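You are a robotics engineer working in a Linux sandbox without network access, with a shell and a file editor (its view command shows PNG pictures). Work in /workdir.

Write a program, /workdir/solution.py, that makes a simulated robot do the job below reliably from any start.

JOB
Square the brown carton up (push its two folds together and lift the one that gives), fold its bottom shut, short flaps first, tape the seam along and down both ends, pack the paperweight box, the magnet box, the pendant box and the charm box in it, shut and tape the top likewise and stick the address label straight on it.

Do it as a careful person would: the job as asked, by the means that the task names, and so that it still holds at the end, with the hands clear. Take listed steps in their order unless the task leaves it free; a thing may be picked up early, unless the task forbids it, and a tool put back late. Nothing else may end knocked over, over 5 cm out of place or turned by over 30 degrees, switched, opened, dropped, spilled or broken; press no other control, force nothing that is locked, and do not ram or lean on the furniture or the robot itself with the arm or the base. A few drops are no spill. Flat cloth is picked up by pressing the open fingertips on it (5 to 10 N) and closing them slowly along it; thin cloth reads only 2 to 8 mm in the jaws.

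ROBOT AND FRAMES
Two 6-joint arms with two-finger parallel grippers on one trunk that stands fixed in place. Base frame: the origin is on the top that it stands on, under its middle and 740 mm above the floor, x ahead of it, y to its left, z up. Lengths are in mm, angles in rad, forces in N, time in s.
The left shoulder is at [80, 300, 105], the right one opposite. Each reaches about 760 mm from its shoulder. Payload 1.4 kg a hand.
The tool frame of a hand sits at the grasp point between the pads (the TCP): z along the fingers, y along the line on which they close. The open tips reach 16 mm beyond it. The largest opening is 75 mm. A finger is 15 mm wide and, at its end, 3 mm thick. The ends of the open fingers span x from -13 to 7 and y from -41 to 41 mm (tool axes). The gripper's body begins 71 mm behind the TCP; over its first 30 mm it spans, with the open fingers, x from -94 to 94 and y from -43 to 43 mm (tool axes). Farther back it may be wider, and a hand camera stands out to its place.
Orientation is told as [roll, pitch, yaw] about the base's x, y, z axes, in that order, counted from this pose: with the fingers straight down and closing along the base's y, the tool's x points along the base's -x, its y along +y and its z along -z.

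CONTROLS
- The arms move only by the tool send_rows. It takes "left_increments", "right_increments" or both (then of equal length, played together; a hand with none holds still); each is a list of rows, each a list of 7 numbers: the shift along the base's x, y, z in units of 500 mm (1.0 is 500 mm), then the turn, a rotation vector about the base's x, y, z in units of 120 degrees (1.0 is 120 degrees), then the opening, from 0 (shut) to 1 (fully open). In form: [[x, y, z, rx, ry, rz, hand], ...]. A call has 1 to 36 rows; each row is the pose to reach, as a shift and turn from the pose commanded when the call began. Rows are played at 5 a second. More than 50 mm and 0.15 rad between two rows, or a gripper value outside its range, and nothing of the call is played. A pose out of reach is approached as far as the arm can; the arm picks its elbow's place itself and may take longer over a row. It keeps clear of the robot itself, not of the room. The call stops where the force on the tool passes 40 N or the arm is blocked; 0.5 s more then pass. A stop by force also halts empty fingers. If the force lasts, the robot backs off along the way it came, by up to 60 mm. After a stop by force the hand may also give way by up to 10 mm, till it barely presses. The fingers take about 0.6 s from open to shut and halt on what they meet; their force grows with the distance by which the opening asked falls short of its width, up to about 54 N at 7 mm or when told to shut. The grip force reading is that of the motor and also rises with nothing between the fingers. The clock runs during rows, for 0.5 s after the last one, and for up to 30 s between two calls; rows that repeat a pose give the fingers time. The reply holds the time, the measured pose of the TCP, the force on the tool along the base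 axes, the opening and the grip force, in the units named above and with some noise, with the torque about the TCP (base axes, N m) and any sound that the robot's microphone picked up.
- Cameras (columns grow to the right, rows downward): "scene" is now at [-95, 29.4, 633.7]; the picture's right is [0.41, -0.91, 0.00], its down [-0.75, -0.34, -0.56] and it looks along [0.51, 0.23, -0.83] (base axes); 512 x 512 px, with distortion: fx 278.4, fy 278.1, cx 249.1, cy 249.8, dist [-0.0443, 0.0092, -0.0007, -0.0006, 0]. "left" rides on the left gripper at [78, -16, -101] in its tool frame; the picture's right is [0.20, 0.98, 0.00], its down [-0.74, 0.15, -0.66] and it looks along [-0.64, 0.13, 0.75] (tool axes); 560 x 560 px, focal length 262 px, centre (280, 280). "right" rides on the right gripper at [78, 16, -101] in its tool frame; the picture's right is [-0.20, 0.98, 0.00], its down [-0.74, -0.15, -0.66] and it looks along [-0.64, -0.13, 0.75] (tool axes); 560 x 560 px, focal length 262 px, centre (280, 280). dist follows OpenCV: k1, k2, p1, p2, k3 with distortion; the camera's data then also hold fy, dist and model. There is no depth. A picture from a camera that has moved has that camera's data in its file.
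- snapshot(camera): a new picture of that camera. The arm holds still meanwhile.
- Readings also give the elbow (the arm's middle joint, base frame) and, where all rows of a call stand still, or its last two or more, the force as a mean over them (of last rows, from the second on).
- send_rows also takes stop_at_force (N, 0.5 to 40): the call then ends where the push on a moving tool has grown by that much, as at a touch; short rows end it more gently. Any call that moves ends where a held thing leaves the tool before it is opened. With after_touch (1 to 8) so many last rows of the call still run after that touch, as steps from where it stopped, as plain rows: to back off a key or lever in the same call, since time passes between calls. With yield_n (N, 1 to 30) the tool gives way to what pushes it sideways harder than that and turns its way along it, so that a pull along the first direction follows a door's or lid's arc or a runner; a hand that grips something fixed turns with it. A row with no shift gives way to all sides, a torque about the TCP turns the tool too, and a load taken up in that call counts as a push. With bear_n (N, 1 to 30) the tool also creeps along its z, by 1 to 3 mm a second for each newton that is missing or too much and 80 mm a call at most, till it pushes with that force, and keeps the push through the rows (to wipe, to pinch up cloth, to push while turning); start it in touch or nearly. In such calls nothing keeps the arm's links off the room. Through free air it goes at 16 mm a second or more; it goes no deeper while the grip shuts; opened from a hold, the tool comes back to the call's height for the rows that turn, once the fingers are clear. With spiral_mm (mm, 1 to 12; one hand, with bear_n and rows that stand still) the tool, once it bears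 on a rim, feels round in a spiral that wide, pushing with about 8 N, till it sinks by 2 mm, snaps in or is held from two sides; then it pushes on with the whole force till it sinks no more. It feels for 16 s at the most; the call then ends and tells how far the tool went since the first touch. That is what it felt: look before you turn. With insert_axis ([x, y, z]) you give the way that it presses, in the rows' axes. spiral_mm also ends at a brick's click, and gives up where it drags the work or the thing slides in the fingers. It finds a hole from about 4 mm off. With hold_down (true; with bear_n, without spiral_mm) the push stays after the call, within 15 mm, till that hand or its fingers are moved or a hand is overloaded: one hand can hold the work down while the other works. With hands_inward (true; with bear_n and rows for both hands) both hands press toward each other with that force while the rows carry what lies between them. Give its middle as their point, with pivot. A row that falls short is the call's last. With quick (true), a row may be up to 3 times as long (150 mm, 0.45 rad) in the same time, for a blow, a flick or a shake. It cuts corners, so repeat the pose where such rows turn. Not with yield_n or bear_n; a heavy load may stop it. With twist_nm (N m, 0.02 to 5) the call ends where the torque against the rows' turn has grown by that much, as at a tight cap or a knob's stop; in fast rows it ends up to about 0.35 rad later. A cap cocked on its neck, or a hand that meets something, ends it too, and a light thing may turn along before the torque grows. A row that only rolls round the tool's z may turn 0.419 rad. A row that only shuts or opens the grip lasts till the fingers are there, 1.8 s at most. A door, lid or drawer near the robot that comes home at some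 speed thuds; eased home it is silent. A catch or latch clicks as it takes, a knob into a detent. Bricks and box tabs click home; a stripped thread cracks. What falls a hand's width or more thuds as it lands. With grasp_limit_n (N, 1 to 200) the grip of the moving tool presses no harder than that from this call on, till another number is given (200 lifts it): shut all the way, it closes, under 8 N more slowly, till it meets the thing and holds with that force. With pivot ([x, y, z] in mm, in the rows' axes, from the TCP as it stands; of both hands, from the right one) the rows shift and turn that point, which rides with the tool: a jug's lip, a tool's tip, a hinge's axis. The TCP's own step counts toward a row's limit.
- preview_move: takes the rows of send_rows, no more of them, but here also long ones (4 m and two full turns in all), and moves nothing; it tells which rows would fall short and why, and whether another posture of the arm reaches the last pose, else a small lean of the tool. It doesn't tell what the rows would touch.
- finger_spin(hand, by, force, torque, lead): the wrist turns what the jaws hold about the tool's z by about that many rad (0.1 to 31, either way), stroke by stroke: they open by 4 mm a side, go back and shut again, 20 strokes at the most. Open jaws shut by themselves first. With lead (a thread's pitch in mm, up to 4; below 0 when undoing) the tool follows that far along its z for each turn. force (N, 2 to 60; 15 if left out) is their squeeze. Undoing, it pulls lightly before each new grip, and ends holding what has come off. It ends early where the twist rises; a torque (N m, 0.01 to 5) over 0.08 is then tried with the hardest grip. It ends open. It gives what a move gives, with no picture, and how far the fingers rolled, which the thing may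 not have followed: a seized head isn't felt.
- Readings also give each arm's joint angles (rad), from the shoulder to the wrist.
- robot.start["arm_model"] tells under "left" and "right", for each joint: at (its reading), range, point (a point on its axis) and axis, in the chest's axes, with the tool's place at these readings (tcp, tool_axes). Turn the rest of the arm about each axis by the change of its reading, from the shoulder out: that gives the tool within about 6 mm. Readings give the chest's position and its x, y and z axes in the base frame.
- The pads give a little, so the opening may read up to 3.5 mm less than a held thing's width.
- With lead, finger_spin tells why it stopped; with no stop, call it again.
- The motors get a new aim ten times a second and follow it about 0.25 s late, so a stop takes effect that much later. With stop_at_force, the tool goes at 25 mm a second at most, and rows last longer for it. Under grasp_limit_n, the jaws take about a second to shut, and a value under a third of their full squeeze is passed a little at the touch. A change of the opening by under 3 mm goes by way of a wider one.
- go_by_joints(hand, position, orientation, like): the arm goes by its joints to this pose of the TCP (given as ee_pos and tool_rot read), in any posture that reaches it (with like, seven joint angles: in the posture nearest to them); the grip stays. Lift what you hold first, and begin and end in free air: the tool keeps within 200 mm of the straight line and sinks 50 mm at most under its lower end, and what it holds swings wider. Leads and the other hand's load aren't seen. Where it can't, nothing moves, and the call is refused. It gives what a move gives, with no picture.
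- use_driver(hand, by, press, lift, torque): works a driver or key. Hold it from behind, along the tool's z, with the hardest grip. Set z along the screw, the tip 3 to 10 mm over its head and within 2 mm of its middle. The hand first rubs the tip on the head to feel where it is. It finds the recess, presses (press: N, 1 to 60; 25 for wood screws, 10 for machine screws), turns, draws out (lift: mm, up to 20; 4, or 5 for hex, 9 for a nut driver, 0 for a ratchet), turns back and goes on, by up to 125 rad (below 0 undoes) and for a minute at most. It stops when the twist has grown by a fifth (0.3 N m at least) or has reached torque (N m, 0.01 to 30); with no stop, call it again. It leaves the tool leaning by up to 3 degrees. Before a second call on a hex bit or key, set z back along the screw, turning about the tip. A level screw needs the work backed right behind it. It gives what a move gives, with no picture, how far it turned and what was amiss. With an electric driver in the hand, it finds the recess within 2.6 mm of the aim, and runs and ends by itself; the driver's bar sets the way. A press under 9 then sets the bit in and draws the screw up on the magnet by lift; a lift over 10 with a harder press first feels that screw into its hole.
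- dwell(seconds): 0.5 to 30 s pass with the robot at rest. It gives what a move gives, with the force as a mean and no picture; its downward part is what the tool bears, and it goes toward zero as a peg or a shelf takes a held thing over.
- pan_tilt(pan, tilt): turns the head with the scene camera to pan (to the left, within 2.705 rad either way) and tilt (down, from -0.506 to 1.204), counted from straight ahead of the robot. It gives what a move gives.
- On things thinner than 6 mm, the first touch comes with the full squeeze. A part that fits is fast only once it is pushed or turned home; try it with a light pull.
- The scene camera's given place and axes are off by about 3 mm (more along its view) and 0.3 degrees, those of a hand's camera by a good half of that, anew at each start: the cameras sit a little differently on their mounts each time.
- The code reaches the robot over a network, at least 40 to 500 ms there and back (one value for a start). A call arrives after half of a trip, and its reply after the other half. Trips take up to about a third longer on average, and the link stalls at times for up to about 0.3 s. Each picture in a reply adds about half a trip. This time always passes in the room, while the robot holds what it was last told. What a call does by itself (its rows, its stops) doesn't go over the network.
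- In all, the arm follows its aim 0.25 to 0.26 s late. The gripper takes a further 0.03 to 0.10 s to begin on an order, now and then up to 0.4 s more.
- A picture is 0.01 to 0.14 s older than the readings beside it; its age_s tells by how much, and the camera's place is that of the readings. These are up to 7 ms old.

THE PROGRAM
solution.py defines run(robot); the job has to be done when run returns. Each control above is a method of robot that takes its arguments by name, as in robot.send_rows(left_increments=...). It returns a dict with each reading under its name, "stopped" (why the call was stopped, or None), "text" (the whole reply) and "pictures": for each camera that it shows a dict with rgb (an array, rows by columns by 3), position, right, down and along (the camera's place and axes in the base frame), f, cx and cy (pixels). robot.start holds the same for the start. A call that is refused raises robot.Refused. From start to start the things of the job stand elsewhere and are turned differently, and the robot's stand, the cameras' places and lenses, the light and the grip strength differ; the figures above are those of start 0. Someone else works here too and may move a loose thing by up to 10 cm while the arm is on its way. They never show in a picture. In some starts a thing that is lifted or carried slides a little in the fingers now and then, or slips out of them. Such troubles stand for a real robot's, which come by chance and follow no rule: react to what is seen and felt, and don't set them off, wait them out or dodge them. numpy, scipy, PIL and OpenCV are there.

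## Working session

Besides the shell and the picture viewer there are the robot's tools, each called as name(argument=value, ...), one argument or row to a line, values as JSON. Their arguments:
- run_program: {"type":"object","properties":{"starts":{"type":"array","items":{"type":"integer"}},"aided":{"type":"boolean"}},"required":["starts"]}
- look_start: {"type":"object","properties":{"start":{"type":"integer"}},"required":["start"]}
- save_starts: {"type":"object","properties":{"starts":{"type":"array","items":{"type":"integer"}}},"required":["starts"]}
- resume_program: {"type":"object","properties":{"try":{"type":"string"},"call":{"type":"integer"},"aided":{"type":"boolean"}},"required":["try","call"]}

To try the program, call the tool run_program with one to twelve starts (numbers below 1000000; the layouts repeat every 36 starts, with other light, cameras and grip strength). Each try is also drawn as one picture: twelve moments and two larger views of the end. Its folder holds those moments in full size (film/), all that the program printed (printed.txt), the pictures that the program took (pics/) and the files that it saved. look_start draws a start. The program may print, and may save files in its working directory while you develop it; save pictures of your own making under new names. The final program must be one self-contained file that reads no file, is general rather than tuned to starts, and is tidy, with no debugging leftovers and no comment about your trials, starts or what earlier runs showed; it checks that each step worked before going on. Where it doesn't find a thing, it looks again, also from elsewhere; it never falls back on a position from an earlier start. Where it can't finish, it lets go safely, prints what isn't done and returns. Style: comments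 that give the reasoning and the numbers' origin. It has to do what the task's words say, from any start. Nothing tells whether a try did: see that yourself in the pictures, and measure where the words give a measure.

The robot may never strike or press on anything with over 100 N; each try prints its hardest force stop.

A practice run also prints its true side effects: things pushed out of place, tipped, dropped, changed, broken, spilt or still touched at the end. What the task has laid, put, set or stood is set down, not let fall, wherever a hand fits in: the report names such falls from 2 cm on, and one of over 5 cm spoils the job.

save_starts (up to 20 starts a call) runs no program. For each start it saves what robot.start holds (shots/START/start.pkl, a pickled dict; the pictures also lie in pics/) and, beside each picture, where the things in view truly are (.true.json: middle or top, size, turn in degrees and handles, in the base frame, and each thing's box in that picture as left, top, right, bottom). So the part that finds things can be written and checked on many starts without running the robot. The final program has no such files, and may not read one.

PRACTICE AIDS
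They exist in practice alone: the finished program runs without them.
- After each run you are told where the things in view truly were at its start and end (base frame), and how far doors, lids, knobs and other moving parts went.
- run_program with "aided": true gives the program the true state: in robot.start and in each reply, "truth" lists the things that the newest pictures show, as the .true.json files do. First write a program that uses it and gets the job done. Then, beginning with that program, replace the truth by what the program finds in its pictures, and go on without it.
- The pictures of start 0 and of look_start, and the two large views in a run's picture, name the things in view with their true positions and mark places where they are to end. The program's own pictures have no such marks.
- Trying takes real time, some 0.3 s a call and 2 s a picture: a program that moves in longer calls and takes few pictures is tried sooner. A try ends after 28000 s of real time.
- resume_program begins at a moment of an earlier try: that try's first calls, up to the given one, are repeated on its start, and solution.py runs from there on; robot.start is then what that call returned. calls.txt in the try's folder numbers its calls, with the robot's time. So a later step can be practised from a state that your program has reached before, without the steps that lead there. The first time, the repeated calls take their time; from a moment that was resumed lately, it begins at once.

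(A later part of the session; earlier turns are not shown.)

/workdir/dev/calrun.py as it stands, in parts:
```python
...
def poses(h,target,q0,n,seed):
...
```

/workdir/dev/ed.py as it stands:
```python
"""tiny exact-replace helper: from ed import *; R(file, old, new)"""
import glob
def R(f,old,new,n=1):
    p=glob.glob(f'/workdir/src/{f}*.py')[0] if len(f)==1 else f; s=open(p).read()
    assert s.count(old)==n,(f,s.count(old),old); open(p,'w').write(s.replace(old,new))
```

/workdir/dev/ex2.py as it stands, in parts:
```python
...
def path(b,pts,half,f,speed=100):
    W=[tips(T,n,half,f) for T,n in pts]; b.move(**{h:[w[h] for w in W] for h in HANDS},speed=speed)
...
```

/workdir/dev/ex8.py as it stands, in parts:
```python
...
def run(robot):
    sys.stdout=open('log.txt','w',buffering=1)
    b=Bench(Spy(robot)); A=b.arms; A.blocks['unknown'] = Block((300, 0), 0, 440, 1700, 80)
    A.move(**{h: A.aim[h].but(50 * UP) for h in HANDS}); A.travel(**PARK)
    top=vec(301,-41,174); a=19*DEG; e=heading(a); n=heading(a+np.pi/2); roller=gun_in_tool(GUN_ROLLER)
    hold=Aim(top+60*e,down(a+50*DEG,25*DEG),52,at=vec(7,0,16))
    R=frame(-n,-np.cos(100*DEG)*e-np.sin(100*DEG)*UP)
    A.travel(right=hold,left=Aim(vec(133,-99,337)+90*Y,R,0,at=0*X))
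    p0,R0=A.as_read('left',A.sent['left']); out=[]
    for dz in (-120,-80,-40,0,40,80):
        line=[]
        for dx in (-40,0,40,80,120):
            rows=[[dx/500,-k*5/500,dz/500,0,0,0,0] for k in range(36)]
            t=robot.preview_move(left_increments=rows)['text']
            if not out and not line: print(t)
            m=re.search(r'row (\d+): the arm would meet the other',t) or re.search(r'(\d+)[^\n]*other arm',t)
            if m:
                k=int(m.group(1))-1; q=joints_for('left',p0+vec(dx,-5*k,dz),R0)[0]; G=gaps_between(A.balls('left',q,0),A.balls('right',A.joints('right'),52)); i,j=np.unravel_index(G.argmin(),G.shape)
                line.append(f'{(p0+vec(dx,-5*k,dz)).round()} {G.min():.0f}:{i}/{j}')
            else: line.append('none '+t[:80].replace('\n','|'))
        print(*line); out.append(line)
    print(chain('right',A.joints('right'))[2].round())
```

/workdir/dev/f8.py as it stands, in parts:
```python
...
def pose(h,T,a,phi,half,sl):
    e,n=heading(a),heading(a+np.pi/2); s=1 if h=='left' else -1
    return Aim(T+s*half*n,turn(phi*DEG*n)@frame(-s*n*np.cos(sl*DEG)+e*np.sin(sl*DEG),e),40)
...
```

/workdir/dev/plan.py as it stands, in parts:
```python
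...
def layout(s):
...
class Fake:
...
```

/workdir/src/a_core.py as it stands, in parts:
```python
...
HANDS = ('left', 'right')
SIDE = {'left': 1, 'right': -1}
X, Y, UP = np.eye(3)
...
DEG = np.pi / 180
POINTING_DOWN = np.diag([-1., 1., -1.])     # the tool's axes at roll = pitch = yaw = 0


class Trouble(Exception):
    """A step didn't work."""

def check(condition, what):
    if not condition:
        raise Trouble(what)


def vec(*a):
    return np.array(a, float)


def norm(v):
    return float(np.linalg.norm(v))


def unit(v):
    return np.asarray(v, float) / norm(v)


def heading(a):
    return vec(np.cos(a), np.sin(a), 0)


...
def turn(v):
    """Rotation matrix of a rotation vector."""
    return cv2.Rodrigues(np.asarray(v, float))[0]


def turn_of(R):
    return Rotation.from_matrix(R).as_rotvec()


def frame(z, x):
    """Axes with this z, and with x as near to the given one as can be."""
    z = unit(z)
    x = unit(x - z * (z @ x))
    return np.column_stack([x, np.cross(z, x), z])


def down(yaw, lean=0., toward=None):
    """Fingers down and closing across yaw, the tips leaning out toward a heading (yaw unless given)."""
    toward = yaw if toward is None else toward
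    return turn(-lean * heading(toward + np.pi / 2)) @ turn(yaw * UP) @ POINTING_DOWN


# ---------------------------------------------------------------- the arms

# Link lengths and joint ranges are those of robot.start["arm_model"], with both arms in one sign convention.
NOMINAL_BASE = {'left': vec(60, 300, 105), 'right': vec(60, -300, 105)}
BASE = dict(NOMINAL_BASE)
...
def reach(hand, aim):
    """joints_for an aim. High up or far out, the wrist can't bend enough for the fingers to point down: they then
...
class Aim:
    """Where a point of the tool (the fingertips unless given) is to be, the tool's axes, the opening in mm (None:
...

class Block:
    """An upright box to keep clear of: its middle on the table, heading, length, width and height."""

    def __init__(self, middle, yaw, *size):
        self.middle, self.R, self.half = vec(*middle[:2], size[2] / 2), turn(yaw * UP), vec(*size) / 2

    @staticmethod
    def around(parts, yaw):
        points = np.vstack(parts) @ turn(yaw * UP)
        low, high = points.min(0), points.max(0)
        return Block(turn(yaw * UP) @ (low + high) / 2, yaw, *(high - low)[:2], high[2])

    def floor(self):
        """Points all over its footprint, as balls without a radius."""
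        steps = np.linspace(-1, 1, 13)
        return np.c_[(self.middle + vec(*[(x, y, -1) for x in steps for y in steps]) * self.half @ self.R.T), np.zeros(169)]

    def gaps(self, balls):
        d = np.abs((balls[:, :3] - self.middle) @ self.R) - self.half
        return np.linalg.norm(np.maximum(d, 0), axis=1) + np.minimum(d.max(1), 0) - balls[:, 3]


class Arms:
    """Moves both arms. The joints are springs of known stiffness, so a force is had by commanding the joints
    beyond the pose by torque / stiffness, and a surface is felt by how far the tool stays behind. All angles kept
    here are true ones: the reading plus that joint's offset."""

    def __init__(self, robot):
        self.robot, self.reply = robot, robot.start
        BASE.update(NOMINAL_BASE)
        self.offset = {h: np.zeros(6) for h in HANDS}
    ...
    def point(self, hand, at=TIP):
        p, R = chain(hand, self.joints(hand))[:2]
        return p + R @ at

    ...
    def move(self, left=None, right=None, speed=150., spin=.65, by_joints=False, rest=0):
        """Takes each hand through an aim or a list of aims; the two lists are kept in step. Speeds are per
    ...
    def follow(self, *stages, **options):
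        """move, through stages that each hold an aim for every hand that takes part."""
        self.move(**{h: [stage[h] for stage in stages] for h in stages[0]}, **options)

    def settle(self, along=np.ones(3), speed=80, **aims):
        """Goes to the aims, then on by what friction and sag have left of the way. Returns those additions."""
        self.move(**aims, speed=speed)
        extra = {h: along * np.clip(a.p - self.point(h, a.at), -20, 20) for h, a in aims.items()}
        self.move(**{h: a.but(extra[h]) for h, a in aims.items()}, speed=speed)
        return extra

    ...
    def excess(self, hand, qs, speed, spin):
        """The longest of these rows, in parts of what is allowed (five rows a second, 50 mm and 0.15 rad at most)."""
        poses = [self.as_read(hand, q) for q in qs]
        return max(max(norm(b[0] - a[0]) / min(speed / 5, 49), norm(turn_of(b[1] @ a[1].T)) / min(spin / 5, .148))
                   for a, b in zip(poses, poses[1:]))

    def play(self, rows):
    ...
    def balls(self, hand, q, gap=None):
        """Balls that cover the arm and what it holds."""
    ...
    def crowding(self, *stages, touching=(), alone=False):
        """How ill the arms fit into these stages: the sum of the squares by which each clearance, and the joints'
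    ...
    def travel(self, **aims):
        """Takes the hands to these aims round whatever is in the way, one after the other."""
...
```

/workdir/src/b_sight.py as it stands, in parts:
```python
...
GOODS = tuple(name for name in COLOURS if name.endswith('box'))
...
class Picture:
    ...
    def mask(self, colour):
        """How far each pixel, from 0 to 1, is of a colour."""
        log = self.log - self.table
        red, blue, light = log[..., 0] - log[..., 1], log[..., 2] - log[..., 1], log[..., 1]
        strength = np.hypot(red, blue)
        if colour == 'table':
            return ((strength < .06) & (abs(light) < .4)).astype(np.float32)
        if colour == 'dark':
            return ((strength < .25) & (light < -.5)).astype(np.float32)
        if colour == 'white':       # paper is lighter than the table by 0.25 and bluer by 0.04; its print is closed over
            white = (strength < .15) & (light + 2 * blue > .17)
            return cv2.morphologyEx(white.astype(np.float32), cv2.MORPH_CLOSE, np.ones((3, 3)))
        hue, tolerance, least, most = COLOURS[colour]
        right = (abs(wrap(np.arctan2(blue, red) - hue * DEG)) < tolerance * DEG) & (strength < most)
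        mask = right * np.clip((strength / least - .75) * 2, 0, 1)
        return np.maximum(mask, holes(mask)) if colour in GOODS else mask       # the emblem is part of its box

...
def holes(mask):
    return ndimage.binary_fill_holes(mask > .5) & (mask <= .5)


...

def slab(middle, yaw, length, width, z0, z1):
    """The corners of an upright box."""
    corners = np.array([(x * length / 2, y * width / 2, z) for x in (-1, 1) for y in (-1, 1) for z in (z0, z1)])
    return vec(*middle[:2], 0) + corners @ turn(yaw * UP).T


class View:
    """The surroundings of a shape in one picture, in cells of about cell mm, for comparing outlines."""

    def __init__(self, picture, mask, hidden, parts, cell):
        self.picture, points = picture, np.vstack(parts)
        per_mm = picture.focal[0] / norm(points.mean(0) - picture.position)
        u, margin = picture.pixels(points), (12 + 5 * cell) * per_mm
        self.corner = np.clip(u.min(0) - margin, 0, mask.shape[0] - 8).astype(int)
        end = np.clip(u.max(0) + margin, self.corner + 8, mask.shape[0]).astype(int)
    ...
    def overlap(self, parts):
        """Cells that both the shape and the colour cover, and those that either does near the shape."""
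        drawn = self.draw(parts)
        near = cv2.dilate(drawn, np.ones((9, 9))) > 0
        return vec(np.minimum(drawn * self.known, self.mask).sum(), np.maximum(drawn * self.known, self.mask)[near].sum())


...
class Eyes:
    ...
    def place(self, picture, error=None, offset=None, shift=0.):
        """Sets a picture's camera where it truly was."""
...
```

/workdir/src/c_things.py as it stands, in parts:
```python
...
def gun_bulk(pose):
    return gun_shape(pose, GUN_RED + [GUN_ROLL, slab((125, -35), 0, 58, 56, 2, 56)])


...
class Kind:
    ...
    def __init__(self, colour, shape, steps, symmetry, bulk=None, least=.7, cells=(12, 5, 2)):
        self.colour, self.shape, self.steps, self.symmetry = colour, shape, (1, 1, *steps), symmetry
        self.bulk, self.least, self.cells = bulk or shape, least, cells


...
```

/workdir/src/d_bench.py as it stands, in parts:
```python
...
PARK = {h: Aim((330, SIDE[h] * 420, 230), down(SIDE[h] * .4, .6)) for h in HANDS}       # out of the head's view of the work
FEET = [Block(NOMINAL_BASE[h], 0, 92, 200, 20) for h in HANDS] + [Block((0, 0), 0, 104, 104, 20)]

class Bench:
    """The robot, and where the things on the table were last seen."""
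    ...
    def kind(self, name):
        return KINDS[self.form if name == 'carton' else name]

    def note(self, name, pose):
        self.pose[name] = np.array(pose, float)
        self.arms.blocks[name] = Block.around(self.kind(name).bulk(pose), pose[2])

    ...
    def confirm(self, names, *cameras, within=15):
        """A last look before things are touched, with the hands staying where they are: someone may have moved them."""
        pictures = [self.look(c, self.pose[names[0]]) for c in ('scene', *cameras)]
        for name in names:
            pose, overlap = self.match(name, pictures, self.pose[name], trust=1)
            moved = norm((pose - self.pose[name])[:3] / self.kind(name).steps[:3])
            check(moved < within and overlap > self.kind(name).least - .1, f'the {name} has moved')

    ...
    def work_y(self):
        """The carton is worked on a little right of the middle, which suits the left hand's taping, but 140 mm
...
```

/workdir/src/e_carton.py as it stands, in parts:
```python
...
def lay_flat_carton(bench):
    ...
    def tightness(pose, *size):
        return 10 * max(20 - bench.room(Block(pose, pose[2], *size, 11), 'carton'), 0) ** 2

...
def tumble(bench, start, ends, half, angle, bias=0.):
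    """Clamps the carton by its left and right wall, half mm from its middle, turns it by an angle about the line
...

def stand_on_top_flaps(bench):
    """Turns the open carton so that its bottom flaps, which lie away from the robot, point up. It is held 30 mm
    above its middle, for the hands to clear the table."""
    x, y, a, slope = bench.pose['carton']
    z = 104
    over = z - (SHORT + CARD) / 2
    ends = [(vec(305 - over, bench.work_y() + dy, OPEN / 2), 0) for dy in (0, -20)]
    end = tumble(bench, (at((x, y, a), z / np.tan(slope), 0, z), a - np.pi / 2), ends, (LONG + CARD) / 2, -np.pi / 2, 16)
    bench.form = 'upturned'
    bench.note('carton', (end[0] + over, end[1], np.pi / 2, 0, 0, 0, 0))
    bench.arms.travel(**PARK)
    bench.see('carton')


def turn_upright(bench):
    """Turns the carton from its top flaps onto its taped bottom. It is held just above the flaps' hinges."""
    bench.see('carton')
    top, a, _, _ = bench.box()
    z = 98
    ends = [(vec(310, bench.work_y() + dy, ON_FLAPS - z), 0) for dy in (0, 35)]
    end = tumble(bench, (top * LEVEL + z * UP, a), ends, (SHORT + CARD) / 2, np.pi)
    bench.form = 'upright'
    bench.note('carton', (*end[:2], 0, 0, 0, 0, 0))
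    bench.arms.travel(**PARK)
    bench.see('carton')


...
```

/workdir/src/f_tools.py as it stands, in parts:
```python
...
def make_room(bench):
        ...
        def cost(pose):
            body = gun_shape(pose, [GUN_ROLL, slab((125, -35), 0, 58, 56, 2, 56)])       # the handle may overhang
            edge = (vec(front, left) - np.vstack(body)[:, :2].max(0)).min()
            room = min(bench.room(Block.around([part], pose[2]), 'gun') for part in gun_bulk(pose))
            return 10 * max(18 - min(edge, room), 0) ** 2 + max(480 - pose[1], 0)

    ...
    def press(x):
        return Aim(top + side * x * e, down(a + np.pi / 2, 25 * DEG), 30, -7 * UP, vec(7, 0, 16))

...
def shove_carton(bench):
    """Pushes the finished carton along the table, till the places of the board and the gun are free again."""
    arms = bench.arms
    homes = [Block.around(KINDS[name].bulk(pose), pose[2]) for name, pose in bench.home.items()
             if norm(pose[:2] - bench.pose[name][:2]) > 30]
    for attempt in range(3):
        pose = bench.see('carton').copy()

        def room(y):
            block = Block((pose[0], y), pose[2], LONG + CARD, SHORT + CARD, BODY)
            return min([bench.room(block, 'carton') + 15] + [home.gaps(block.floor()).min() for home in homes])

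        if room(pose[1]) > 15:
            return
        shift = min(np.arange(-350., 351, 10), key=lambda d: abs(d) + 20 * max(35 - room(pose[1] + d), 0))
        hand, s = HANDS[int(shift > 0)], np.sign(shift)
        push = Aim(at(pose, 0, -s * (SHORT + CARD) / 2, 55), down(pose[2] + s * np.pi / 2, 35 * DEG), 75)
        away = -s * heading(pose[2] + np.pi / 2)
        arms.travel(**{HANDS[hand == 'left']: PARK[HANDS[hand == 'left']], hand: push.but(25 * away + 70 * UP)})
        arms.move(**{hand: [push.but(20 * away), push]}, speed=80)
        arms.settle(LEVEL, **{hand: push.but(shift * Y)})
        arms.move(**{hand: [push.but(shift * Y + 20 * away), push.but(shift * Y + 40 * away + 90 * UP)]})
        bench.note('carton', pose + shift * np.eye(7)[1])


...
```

View /workdir/pics/m.png

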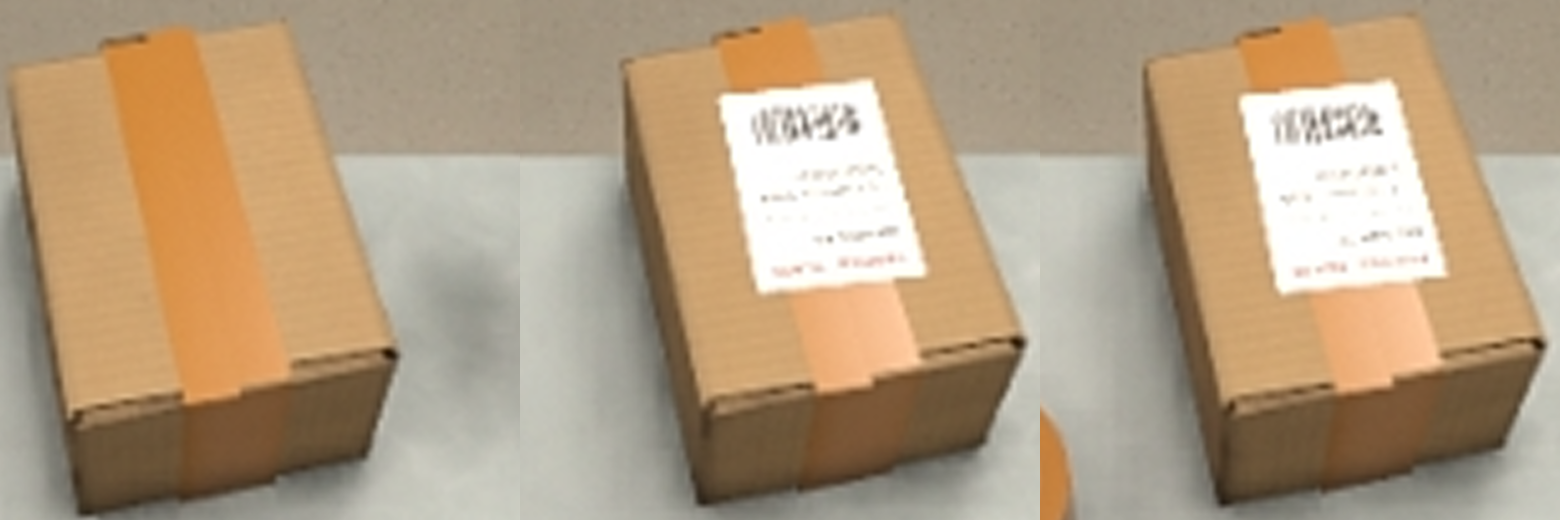

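```bash
cd /workdir && python3 - <<'E'
import sys; sys.path.insert(0,'dev')
from ed import *
s=open('src/a_core.py').read(); i=s.index('class Block:'); j=s.index('class Arms:')
s=s[:i]+'''class Block:
    """Something to keep clear of: an upright box with this heading round each of its parts. The boxes go on far
    under the table, so that the gap to a thing's footprint is the one along the table, even where they overlap."""

    def __init__(self, parts, yaw):
        self.R = turn(yaw * UP)
        low, high = (np.array([end(part @ self.R, axis=0) for part in parts]) for end in (np.min, np.max))
        low[:, 2] = -1000
        self.middles, self.halves = (high + low)[:, None] / 2, (high - low)[:, None] / 2

    def floor(self):
        """Points all over its footprint, as balls without a radius."""
        steps = np.linspace(-1, 1, 13)
        points = (self.middles + self.halves * vec(*[(x, y, 0) for x in steps for y in steps])).reshape(-1, 3)
        return np.c_[points @ self.R.T, 0 * points[:, 0]]

    def gaps(self, balls):
        d = np.abs(balls[:, :3] @ self.R - self.middles) - self.halves
        return (np.linalg.norm(np.maximum(d, 0), axis=2) + np.minimum(d.max(2), 0)).min(0) - balls[:, 3]


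def plain_block(middle, yaw, length, width, height):
    return Block([slab(middle, yaw, length, width, 0, height)], yaw)


'''+s[j:]
b=open('src/b_sight.py').read(); i=b.index('def slab('); j=b.index('class View:'); slab=b[i:j]; open('src/b_sight.py','w').write(b[:i]+b[j:])
s=s.replace('\n\n# ---------------------------------------------------------------- the arms',"\n\n"+slab.rstrip('\n')+"\n\n\n# ---------------------------------------------------------------- the arms",1).replace('POINTING_DOWN\n\n\n\ndef slab','POINTING_DOWN\n\n\ndef slab')
open('src/a_core.py','w').write(s)
R('d',"FEET = [Block(NOMINAL_BASE[h], 0, 92, 200, 20) for h in HANDS] + [Block((0, 0), 0, 104, 104, 20)]","FEET = [plain_block(NOMINAL_BASE[h], 0, 92, 200, 20) for h in HANDS] + [plain_block((0, 0), 0, 104, 104, 20)]")
R('d',"Block.around(self.kind(name).bulk(pose), pose[2])","Block(self.kind(name).bulk(pose), pose[2])")
R('d',"Block((300, 0), 0, 440, 1700, 80)","plain_block((300, 0), 0, 440, 1700, 80)")
R('e',"Block(pose, pose[2], *size, 11)","plain_block(pose, pose[2], *size, 11)")
R('f',"room = min(bench.room(Block.around([part], pose[2]), 'gun') for part in gun_bulk(pose))","room = bench.room(Block(gun_bulk(pose), pose[2]), 'gun')")
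R('f',"Block.around(KINDS[name].bulk(pose), pose[2])","Block(KINDS[name].bulk(pose), pose[2])")
R('f',"block = Block((pose[0], y)","block = plain_block((pose[0], y)")
R('c',"self.bulk, self.least, self.cells = bulk or shape, least, cells","self.bulk, self.least, self.cells = bulk or (lambda pose: [np.vstack(shape(pose))]), least, cells")
R('b',"return np.maximum(mask, holes(mask)) if colour in GOODS else mask       # the emblem is part of its box","return np.maximum(mask, holes(mask)) if colour in (*GOODS, 'card') else mask        # an emblem, a label, the goods inside")
E
grep -n "\.middle\b\|\.half\b\|Block" src/*.py dev/plan.py | grep -v "^src/a_core"; sed -n '/^def down/,/^# ---/p' src/a_core.py
cat > dev/k8.py <<'E'
from plan import *
import itertools
b=Bench(Fake(16)); P,b.table=layout(16); A=b.arms
b.form='upturned'; b.note('label',P['label']); b.note('gun',vec(285,290,np.pi))
half=73.5
def cost(hand,point,a,roll,slant,out):
    e,n,s=heading(a),heading(a+np.pi/2),SIDE[hand]
    R=turn(roll*n)@frame(-s*n*np.cos(slant)+e*np.sin(slant),e)
    aim=Aim(point+s*n*(half+7.5*abs(np.sin(slant))+out),R,50)
    return A.crowding({hand:aim},alone=True),reach(hand,aim)[1]
for (x,y),a,z in (((297,-75),19,98),((297,-75),12,98),((310,-75),19,98),((297,-50),0,98),((310,-75),0,76),((310,-75),-14,76),((335,-75),-14,175)):
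    print((x,y),a,z)
    for r in (-15,0,15,30,45,90,135,150,165,180,195,210,225):
        c=min((cost('right',vec(x,y,z),a*DEG,r*DEG,s*DEG,25),s) for s in (9,-4,22,-17,35,-30,45)); print(f'  {r}:{c[0][0]:.0f}/{c[0][1]:.2f}/{c[1]}',end='')
    print()
E
python3 dev/k8.py
```

```text
src/d_bench.py:26:        self.arms.blocks[name] = Block(self.kind(name).bulk(pose), pose[2])
src/f_tools.py:91:            room = bench.room(Block(gun_bulk(pose), pose[2]), 'gun')
src/f_tools.py:323:    homes = [Block(KINDS[name].bulk(pose), pose[2]) for name, pose in bench.home.items()
def down(yaw, lean=0., toward=None):
    """Fingers down and closing across yaw, the tips leaning out toward a heading (yaw unless given)."""
    toward = yaw if toward is None else toward
    return turn(-lean * heading(toward + np.pi / 2)) @ turn(yaw * UP) @ POINTING_DOWN


def slab(middle, yaw, length, width, z0, z1):
    """The corners of an upright box."""
    corners = np.array([(x * length / 2, y * width / 2, z) for x in (-1, 1) for y in (-1, 1) for z in (z0, z1)])
    return vec(*middle[:2], 0) + corners @ turn(yaw * UP).T


# ---------------------------------------------------------------- the arms
(297, -75) 19 98
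  -15:76361/0.10/9  0:24517/0.10/22  15:139/0.07/45  30:178/0.06/45  45:280/0.04/45  90:0/0.13/45  135:57134/0.10/45  150:115532/0.10/45  165:170326/0.10/9  180:77242/-0.02/-30  195:29/0.10/-30  210:0/0.23/-30  225:0/0.35/-30
(297, -75) 12 98
  -15:54895/0.10/9  0:12817/0.04/22  15:144/0.07/35  30:134/0.20/45  45:0/0.28/45  90:0/0.15/35  135:41944/0.10/45  150:96805/0.10/35  165:144907/0.10/9  180:4330/-0.08/-30  195:15/0.11/-30  210:0/0.22/-30  225:0/0.33/-30
(310, -75) 19 98
  -15:84360/0.10/9  0:28577/0.10/22  15:21/0.10/45  30:141/0.07/45  45:272/0.04/45  90:7/0.11/45  135:60326/0.10/45  150:119613/0.10/45  165:175485/0.10/9  180:83155/-0.03/-30  195:33/0.10/-30  210:0/0.22/-30  225:0/0.34/-30
(297, -50) 0 98
  -15:11340/0.10/-4  0:22303/0.10/-4  15:7185/-0.11/22  30:231/0.08/22  45:0/0.28/22  90:0/0.54/45  135:4440/0.10/22  150:32697/0.10/22  165:71440/0.10/9  180:11648/-0.15/-17  195:11/0.11/-17  210:0/0.21/-30  225:0/0.35/-30
(310, -75) 0 76
  -15:16861/0.10/-4  0:14999/0.07/9  15:2362/-0.05/22  30:28/0.10/22  45:19/0.25/35  90:0/0.53/45  135:7545/0.10/35  150:36919/0.10/22  165:72639/0.10/9  180:26056/-0.23/-17  195:6/0.16/-30  210:22/0.28/-30  225:28/0.35/-30
(310, -75) -14 76
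  -15:4942/0.10/-17  0:12243/0.07/-4  15:18866/0.07/-4  30:10669/-0.13/9  45:1877/0.01/9  90:0/0.70/45  135:0/0.22/22  150:56/0.10/9  165:7993/0.10/9  180:52314/0.10/9  195:625/0.01/-17  210:483/0.06/-17  225:195/0.06/-30
(335, -75) -14 175
  -15:4773/-0.08/9  0:855/-0.00/9  15:175/0.11/9  30:31/0.20/9  45:0/0.18/9  90:0/0.37/22  135:516/0.09/9  150:21062/-0.20/-4  165:296/0.04/-4  180:0/0.17/-17  195:0/0.24/-17  210:0/0.28/-30  225:0/0.42/-30
```

```bash
cd /workdir && python3 - <<'E'
import sys; sys.path.insert(0,'dev')
from ed import *
R('e',"def tumble(bench, start, ends, half, angle, bias=0.):","def tumble(bench, start, ends, half, angles, bias=0.):")
R('e',"turns it by an angle about the line\n    between the hands, and sets it down at the most convenient of the ends, which it returns.","turns it about the line between the\n    hands by the most convenient of the angles, and sets it down at the most convenient of the ends, which it returns.\n   ")
R('e',"    for end, (active, passive) in ((end, hands) for end in ends for hands in (HANDS, HANDS[::-1])):","    for end, (active, passive), angle, away in itertools.product(ends, (HANDS, HANDS[::-1]), angles, (14, 24)):")
R('e',"SIDE[active] * 14 * DEG","SIDE[active] * away * DEG")
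R('e',"options.append((cost + pivot_cost, {active: turning, passive: pivot}, end, (active, round(roll / DEG), round(cost), round(pivot_cost), int(end[0][1]))))  #DEV","options.append((cost + pivot_cost + 3 * away, {active: turning, passive: pivot}, end))\n                notes.append((round(options[-1][0]), active, round(roll / DEG), round(angle / DEG), away, round(pivot_cost), int(end[0][1])))  #DEV")
R('e',"    options = []\n","    options = []\n    notes = []  #DEV\n")
R('e',"option[0])[:3]","option[0])")
R('e',"[o[3] for o in sorted(options, key=lambda o: o[0])[:5]]","sorted(notes)[:4]")
R('e',"-np.pi / 2, 16)","[-np.pi / 2], 16)")
R('e',"(SHORT + CARD) / 2, np.pi)","(SHORT + CARD) / 2, [np.pi, -np.pi])")
R('a',"import numpy as np\n","import itertools\n\nimport numpy as np\n")
E
sed -n '/^def tumble/,/arms = bench/p' src/e_carton.py; for n in 16 13; do UPTO=9 python3 dev/plan.py $n | grep -E "^(tumble|8|4)" | cut -c1-250; done;  for n in 19 8; do UPTO=5 python3 dev/plan.py $n | cut -c1-250; done
```

```text
def tumble(bench, start, ends, half, angles, bias=0.):
    """Clamps the carton by its left and right wall, half mm from its middle, turns it about the line between the
    hands by the most convenient of the angles, and sets it down at the most convenient of the ends, which it returns.
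    The start and the ends
    give the point between the hands and the heading across that line. One hand turns the carton with two open
    fingertips; the other's shut tip is a pivot. With the left hand higher by bias, the squeeze keeps the creases open."""
    arms = bench.arms
tumble [(114, 'left', 135, -90, 14, 0, -75), (124, 'left', 150, -90, 14, 0, -75), (171, 'left', 135, -90, 24, 27, -75), (181, 'left', 150, -90, 24, 27, -75)]
4 stand_on_top_flaps 99 55 10 [305. -75.]  
tumble [(274, 'right', 210, -180, 14, 159, -75), (278, 'right', 225, -180, 14, 159, -75), (747, 'right', 210, -180, 24, 159, -75), (784, 'right', 225, -180, 24, 159, -75)]
8 turn_upright 281 139 16 [310. -75.] tumble.r.limit=4 
tumble [(93, 'left', 210, -90, 14, 0, -30), (98, 'left', 210, -90, 14, 0, -50), (126, 'right', 195, -90, 14, 0, -30), (131, 'left', 150, -90, 14, 0, -50)]
4 stand_on_top_flaps 101 55 10 [305. -30.]  
tumble [(112, 'right', 225, -180, 14, 0, -30), (115, 'right', 30, 180, 14, 0, 5), (118, 'right', 30, 180, 14, 0, -30), (145, 'right', 45, 180, 14, 0, -30)]
8 turn_upright 282 139 15 [310. -30.]  
1 make_room 17 10 0 [226. 203.]  
2 lay_flat_carton 32 20 1 [305. 120.]  
3 square_up 64 38 2 [305.  61.]  
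tumble [(72, 'left', 210, -90, 14, 0, -42), (75, 'left', 195, -90, 14, 0, -42), (75, 'left', 195, -90, 14, 0, -22), (78, 'left', 210, -90, 14, 0, -22)]
4 stand_on_top_flaps 88 49 7 [305. -43.]  
1 make_room 17 10 0 [237. 225.]  
2 lay_flat_carton 33 20 1 [305. 120.]  
3 square_up 64 38 2 [305.  61.]  
tumble [(75, 'left', 195, -90, 14, 0, -50), (75, 'left', 195, -90, 14, 0, -30), (77, 'left', 210, -90, 14, 0, -50), (78, 'left', 210, -90, 14, 0, -30)]
4 stand_on_top_flaps 89 49 7 [305. -30.]  
```

```bash
cd /workdir && cat > dev/k9.py <<'E'
from plan import *
n=int(sys.argv[1]); b=Bench(Fake(n)); P,b.table=layout(n); A=b.arms; dv.STIFFNESS[:]=1e12
dv.check=lambda c,w:None; b.see=lambda name,*c,**k:b.pose[name]; b.confirm=lambda *a,**k:None
b.form='upturned'; b.note('label',P['label']); b.note('gun',vec(285,290,np.pi) if n!=13 else vec(210,458,np.pi)); b.note('carton',vec(297,b.work_y(),float(sys.argv[2])*DEG,1.57,1.57,1.57,0))
A.move(**PARK,by_joints=True); play=A.play
def spy(rows):
    if len(rows)==2 and len(rows['right'])>20:
        for (q,g),(ql,_) in list(zip(rows['right'],rows['left']))[::2]: print(np.round(q/DEG),round(min((q-LOW).min(),(HIGH-q).min()),2),round(min((ql-LOW).min(),(HIGH-ql).min()),2))
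    play(rows)
A.play=spy; t=time.process_time(); turn_upright(b); print(time.process_time()-t)
E
python3 dev/k9.py 16 17
```

```text
tumble [(278, 'right', 225, -180, 14, 159, -75), (280, 'right', 210, -180, 14, 159, -75), (753, 'right', 210, -180, 24, 159, -75), (784, 'right', 225, -180, 24, 159, -75)]
[ -6.  21. 119.  60. -73.  22.] 0.27 0.8
[ -7.  20. 119.  64. -77.  20.] 0.19 0.91
[ -8.  -3. 141.  18. -77.  69.] 0.2 1.02
[ -8. -21. 155. -10. -68. 102.] 0.28 0.84
[ -8. -16. 156. -24. -72.  97.] 0.29 0.84
[ -8. -11. 157. -39. -75.  93.] 0.23 0.84
[ -8.  -5. 157. -55. -78.  90.] 0.17 0.84
[ -8.  -2. 156. -66. -80.  86.] 0.14 0.84
[ -8.  -3. 156. -71. -80.  78.] 0.14 0.84
[ -8.  -3. 157. -76. -80.  70.] 0.14 0.84
[ -8.  -4. 157. -81. -80.  62.] 0.12 0.84
[ -7. -15. 153. -47. -82.  30.] 0.1 0.84
[ -6. -21. 146. -10. -81.  -5.] 0.12 0.84
[ -5. -23. 140.  12. -79. -32.] 0.17 0.84
[ -4. -26. 141.  14. -76. -44.] 0.22 0.84
[ -3. -32. 146.   7. -74. -50.] 0.25 0.84
[ -2. -36. 152.  -1. -72. -56.] 0.29 0.84
[ -1. -40. 157.  -8. -70. -63.] 0.31 0.84
[ -1. -35. 157.   2. -70. -78.] 0.31 1.06
[ -1. -29. 157.   9. -69. -92.] 0.32 0.87
3.848024289
```

```bash
cd /workdir && python3 - <<'E'
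import sys; sys.path.insert(0,'dev')
from ed import *
R('a',"""        return max(max(norm(b[0] - a[0]) / min(speed / 5, 49), norm(turn_of(b[1] @ a[1].T)) / min(spin / 5, .148))
                   for a, b in zip(poses, poses[1:]))""","""        return max(abs(np.diff(qs, axis=0)).max() / .25,
                   *(max(norm(b[0] - a[0]) / min(speed / 5, 49), norm(turn_of(b[1] @ a[1].T)) / min(spin / 5, .148))
                     for a, b in zip(poses, poses[1:])))""")
R('a',"(five rows a second, 50 mm and 0.15 rad at most).\"\"\"","(five rows a second, 50 mm and 0.15 rad at most).\n        Near a twist of the wrist its joints swing much faster than the tool, so they get a limit of their own.\"\"\"")
s=open('src/e_carton.py').read(); i=s.index('def tumble('); j=s.index('def stand_on_top_flaps')
s=s[:i]+'''def plan_tumble(arms, start, ends, half, angles, bias):
    """The most convenient of the ends, and for each hand a list of aims with the directions in which they press.
    One hand turns the carton with two open fingertips; the other's shut tip is a pivot. A place is the point
    between the hands, the heading across their line, and how far the carton has been turned about it."""

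    def aim_at(hand, place, roll, slant):
        point, (a, turned) = vec(*place[:3]), place[3:]
        e, n, s = heading(a), heading(a + np.pi / 2), SIDE[hand]
        inward = -s * unit(2 * half * n + bias * turn(turned * DEG * n) @ UP)
        if roll is None:
            return Aim(point - half * inward, down(a, slant[0] * DEG, a - s * slant[1] * DEG), 0), inward
        R = turn((roll + turned) * DEG * n) @ frame(-s * n * np.cos(slant * DEG) + e * np.sin(slant * DEG), e)
        return Aim(point - (half + 7.5 * abs(np.sin(slant * DEG))) * inward, R, 50), inward     # on the tips' edges

    @functools.lru_cache(None)
    def cost(hand, spot, roll, slant, out):
        aim, inward = aim_at(hand, (*spot, 0), roll, slant)
        return arms.crowding({hand: aim.but(-out * inward)}, touching=('carton',), alone=True)

    def plan(hand, roll, places):
        """A turning hand may slant anew at each place, about its two tips; the pivot keeps one lean."""
        slants = list(itertools.product((55, 45), (75, 55))) if roll is None else (9, -4, 22, -17, 35, -30)
        costs = np.array([[3 * i + cost(hand, place[:4], roll and roll + place[4], slant, 25 * (place in (places[0], places[-1])))
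                           for i, slant in enumerate(slants)] for place in places])
        best = [costs.sum(0).argmin()] * len(places) if roll is None else costs.argmin(1)
        return costs[range(len(places)), best].sum(), [(hand, place, roll, slants[i]) for place, i in zip(places, best)]

    options = []
    for end, (active, passive), angle, away in itertools.product(ends, (HANDS, HANDS[::-1]), angles, (14, 20)):
        # High enough for the corners, 160 mm out, to clear the table; the turning hand points away from its foot.
        middle = 335, end[1], 175, SIDE[active] * away * DEG
        places = [(*start, 0), (*start + 25 * np.eye(4)[2], 0), *((*middle, angle * k / 6) for k in range(7)),
                  (*end + 25 * np.eye(4)[2], angle), (*end, angle)]
        pivot_cost, pivot = plan(passive, None, places)
        for roll in range(15, 226, 15):     # the camera stays in the upper half, or it would meet the table
            if 10 < roll + angle < 230:
                turning_cost, turning = plan(active, roll, places)
                options.append((pivot_cost + turning_cost + 3 * away, end, {active: turning, passive: pivot}))
    print('tumble', [(round(o[0]), *[(h, w[0][2], round(w[-1][1][4]), round(w[3][1][3] / DEG), int(o[1][1])) for h, w in o[2].items()][0]) for o in sorted(options, key=lambda o: o[0])[:4]])  #DEV
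    _, end, ways = min(options, key=lambda option: option[0])
    return end, {h: [aim_at(*step) for step in way] for h, way in ways.items()}


def tumble(bench, start, ends, half, angles, bias=0.):
    """Clamps the carton by its left and right wall, half mm from its middle, turns it by one of the angles (degrees)
    about the line between the hands, and sets it down at one of the ends, which it returns. With the left hand
    higher by bias, the squeeze keeps the creases open."""
    arms = bench.arms
    end, ways = plan_tumble(arms, start, ends, half, angles, bias)
    last = len(ways['left']) - 1

    def stage(k, force=0., out=0., rise=0.):
        return {h: way[k][0].but(rise * UP - out * way[k][1], push=force * way[k][1] + .5 * UP * (0 < k < last))
                for h, way in ways.items()}

    def spread():
        return norm(arms.point('left') - arms.point('right')) - norm(stage(0)['left'].p - stage(0)['right'].p)

    arms.travel(**stage(0, out=28))
    arms.settle(**stage(0, out=14))
    bench.confirm(['carton'])
    arms.follow(stage(0, 2), speed=60)
    out = np.clip(spread() / 2, -6, 6)
    arms.follow(stage(0, 7, out))
    squeezed = spread()
    check(abs(squeezed) < 16, 'the carton is not between the hands')
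    arms.follow(*(stage(k, 7, out) for k in range(1, last)), speed=110)
    held = abs(spread() - squeezed) < 14
    arms.follow(stage(last, 7, out, -3), speed=50, rest=1)
    arms.follow(stage(last, 0, out), stage(last, 0, 32, 12), speed=80)
    check(held, 'the carton has slipped from the hands')
    return end


'''+s[j:]
open('src/e_carton.py','w').write(s)
R('e',"""    ends = [(vec(305 - over, bench.work_y() + dy, OPEN / 2), 0) for dy in (0, -20)]
    end = tumble(bench, (at((x, y, a), z / np.tan(slope), 0, z), a - np.pi / 2), ends, (LONG + CARD) / 2, [-np.pi / 2], 16)""","""    ends = [vec(305 - over, bench.work_y() + dy, OPEN / 2, 0) for dy in (0, -20)]
    end = tumble(bench, vec(*at((x, y, a), z / np.tan(slope), 0, z), a - np.pi / 2), ends, (LONG + CARD) / 2, [-90], 16)""")
R('e',"""    ends = [(vec(310, bench.work_y() + dy, ON_FLAPS - z), 0) for dy in (0, 35)]
    end = tumble(bench, (top * LEVEL + z * UP, a), ends, (SHORT + CARD) / 2, [np.pi, -np.pi])""","""    ends = [vec(310, bench.work_y() + dy, ON_FLAPS - z, 0) for dy in (0, 35)]
    end = tumble(bench, vec(*top[:2], z, a), ends, (SHORT + CARD) / 2, [180, -180])""")
R('a',"import itertools\n","import functools\nimport itertools\n")
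E
for a in 11 15 19; do python3 dev/k9.py 16 $a | awk '/tumble/{print;next} NF>3{if(m==""||$(NF-1)<m)m=$(NF-1);n++} NF==1{print m,n,$0}'; done; for a in 11 19; do python3 dev/k9.py 13 $a | awk '/tumble/{print;next} NF>3{if(m==""||$(NF-1)<m)m=$(NF-1);n++} NF==1{print m,n,$0}'; done; for n in 16 1; do UPTO=9 python3 dev/plan.py $n | grep -E "^(tumble|8|4)" | cut -c1-250; done
```

```text
tumble [(295, 'right', 225, -180, -14, -75), (295, 'right', 210, -180, -14, -75), (377, 'right', 225, -180, -20, -75), (484, 'right', 210, -180, -20, -75)]
0.09 25 1.7605558959999998
tumble [(295, 'right', 210, -180, -14, -75), (299, 'right', 225, -180, -14, -75), (381, 'right', 225, -180, -20, -75), (483, 'right', 210, -180, -20, -75)]
0.06 30 1.789021146
tumble [(301, 'right', 210, -180, -14, -75), (305, 'right', 225, -180, -14, -75), (387, 'right', 225, -180, -20, -75), (489, 'right', 210, -180, -20, -75)]
0.08 26 1.649533204
tumble [(111, 'right', 30, 180, -14, 5), (114, 'right', 30, 180, -14, -30), (115, 'right', 225, -180, -14, -30), (147, 'right', 30, 180, -20, -30)]
0.17 21 1.09657763
tumble [(115, 'right', 225, -180, -14, -30), (121, 'right', 30, 180, -14, 5), (124, 'right', 30, 180, -14, -30), (150, 'right', 15, 180, -14, -30)]
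0.11 26 1.118088147
tumble [(102, 'left', 135, -90, 14, -75), (122, 'left', 120, -90, 14, -75), (130, 'left', 150, -90, 14, -75), (140, 'left', 135, -90, 14, -95)]
4 stand_on_top_flaps 100 55 4 [305. -75.]  
tumble [(295, 'right', 210, -180, -14, -75), (299, 'right', 225, -180, -14, -75), (381, 'right', 225, -180, -20, -75), (483, 'right', 210, -180, -20, -75)]
8 turn_upright 286 139 8 [310. -75.] tumble.r.limit=4 
tumble [(83, 'left', 210, -90, 14, -50), (84, 'left', 210, -90, 14, -30), (108, 'left', 195, -90, 14, -30), (108, 'left', 195, -90, 14, -50)]
4 stand_on_top_flaps 106 60 4 [305. -50.]  
tumble [(176, 'left', 30, 180, 14, 5), (183, 'left', 30, 180, 14, -30), (217, 'left', 30, 180, 20, 5), (339, 'left', 30, 180, 20, -30)]
8 turn_upright 286 144 7 [310.   5.]  
```

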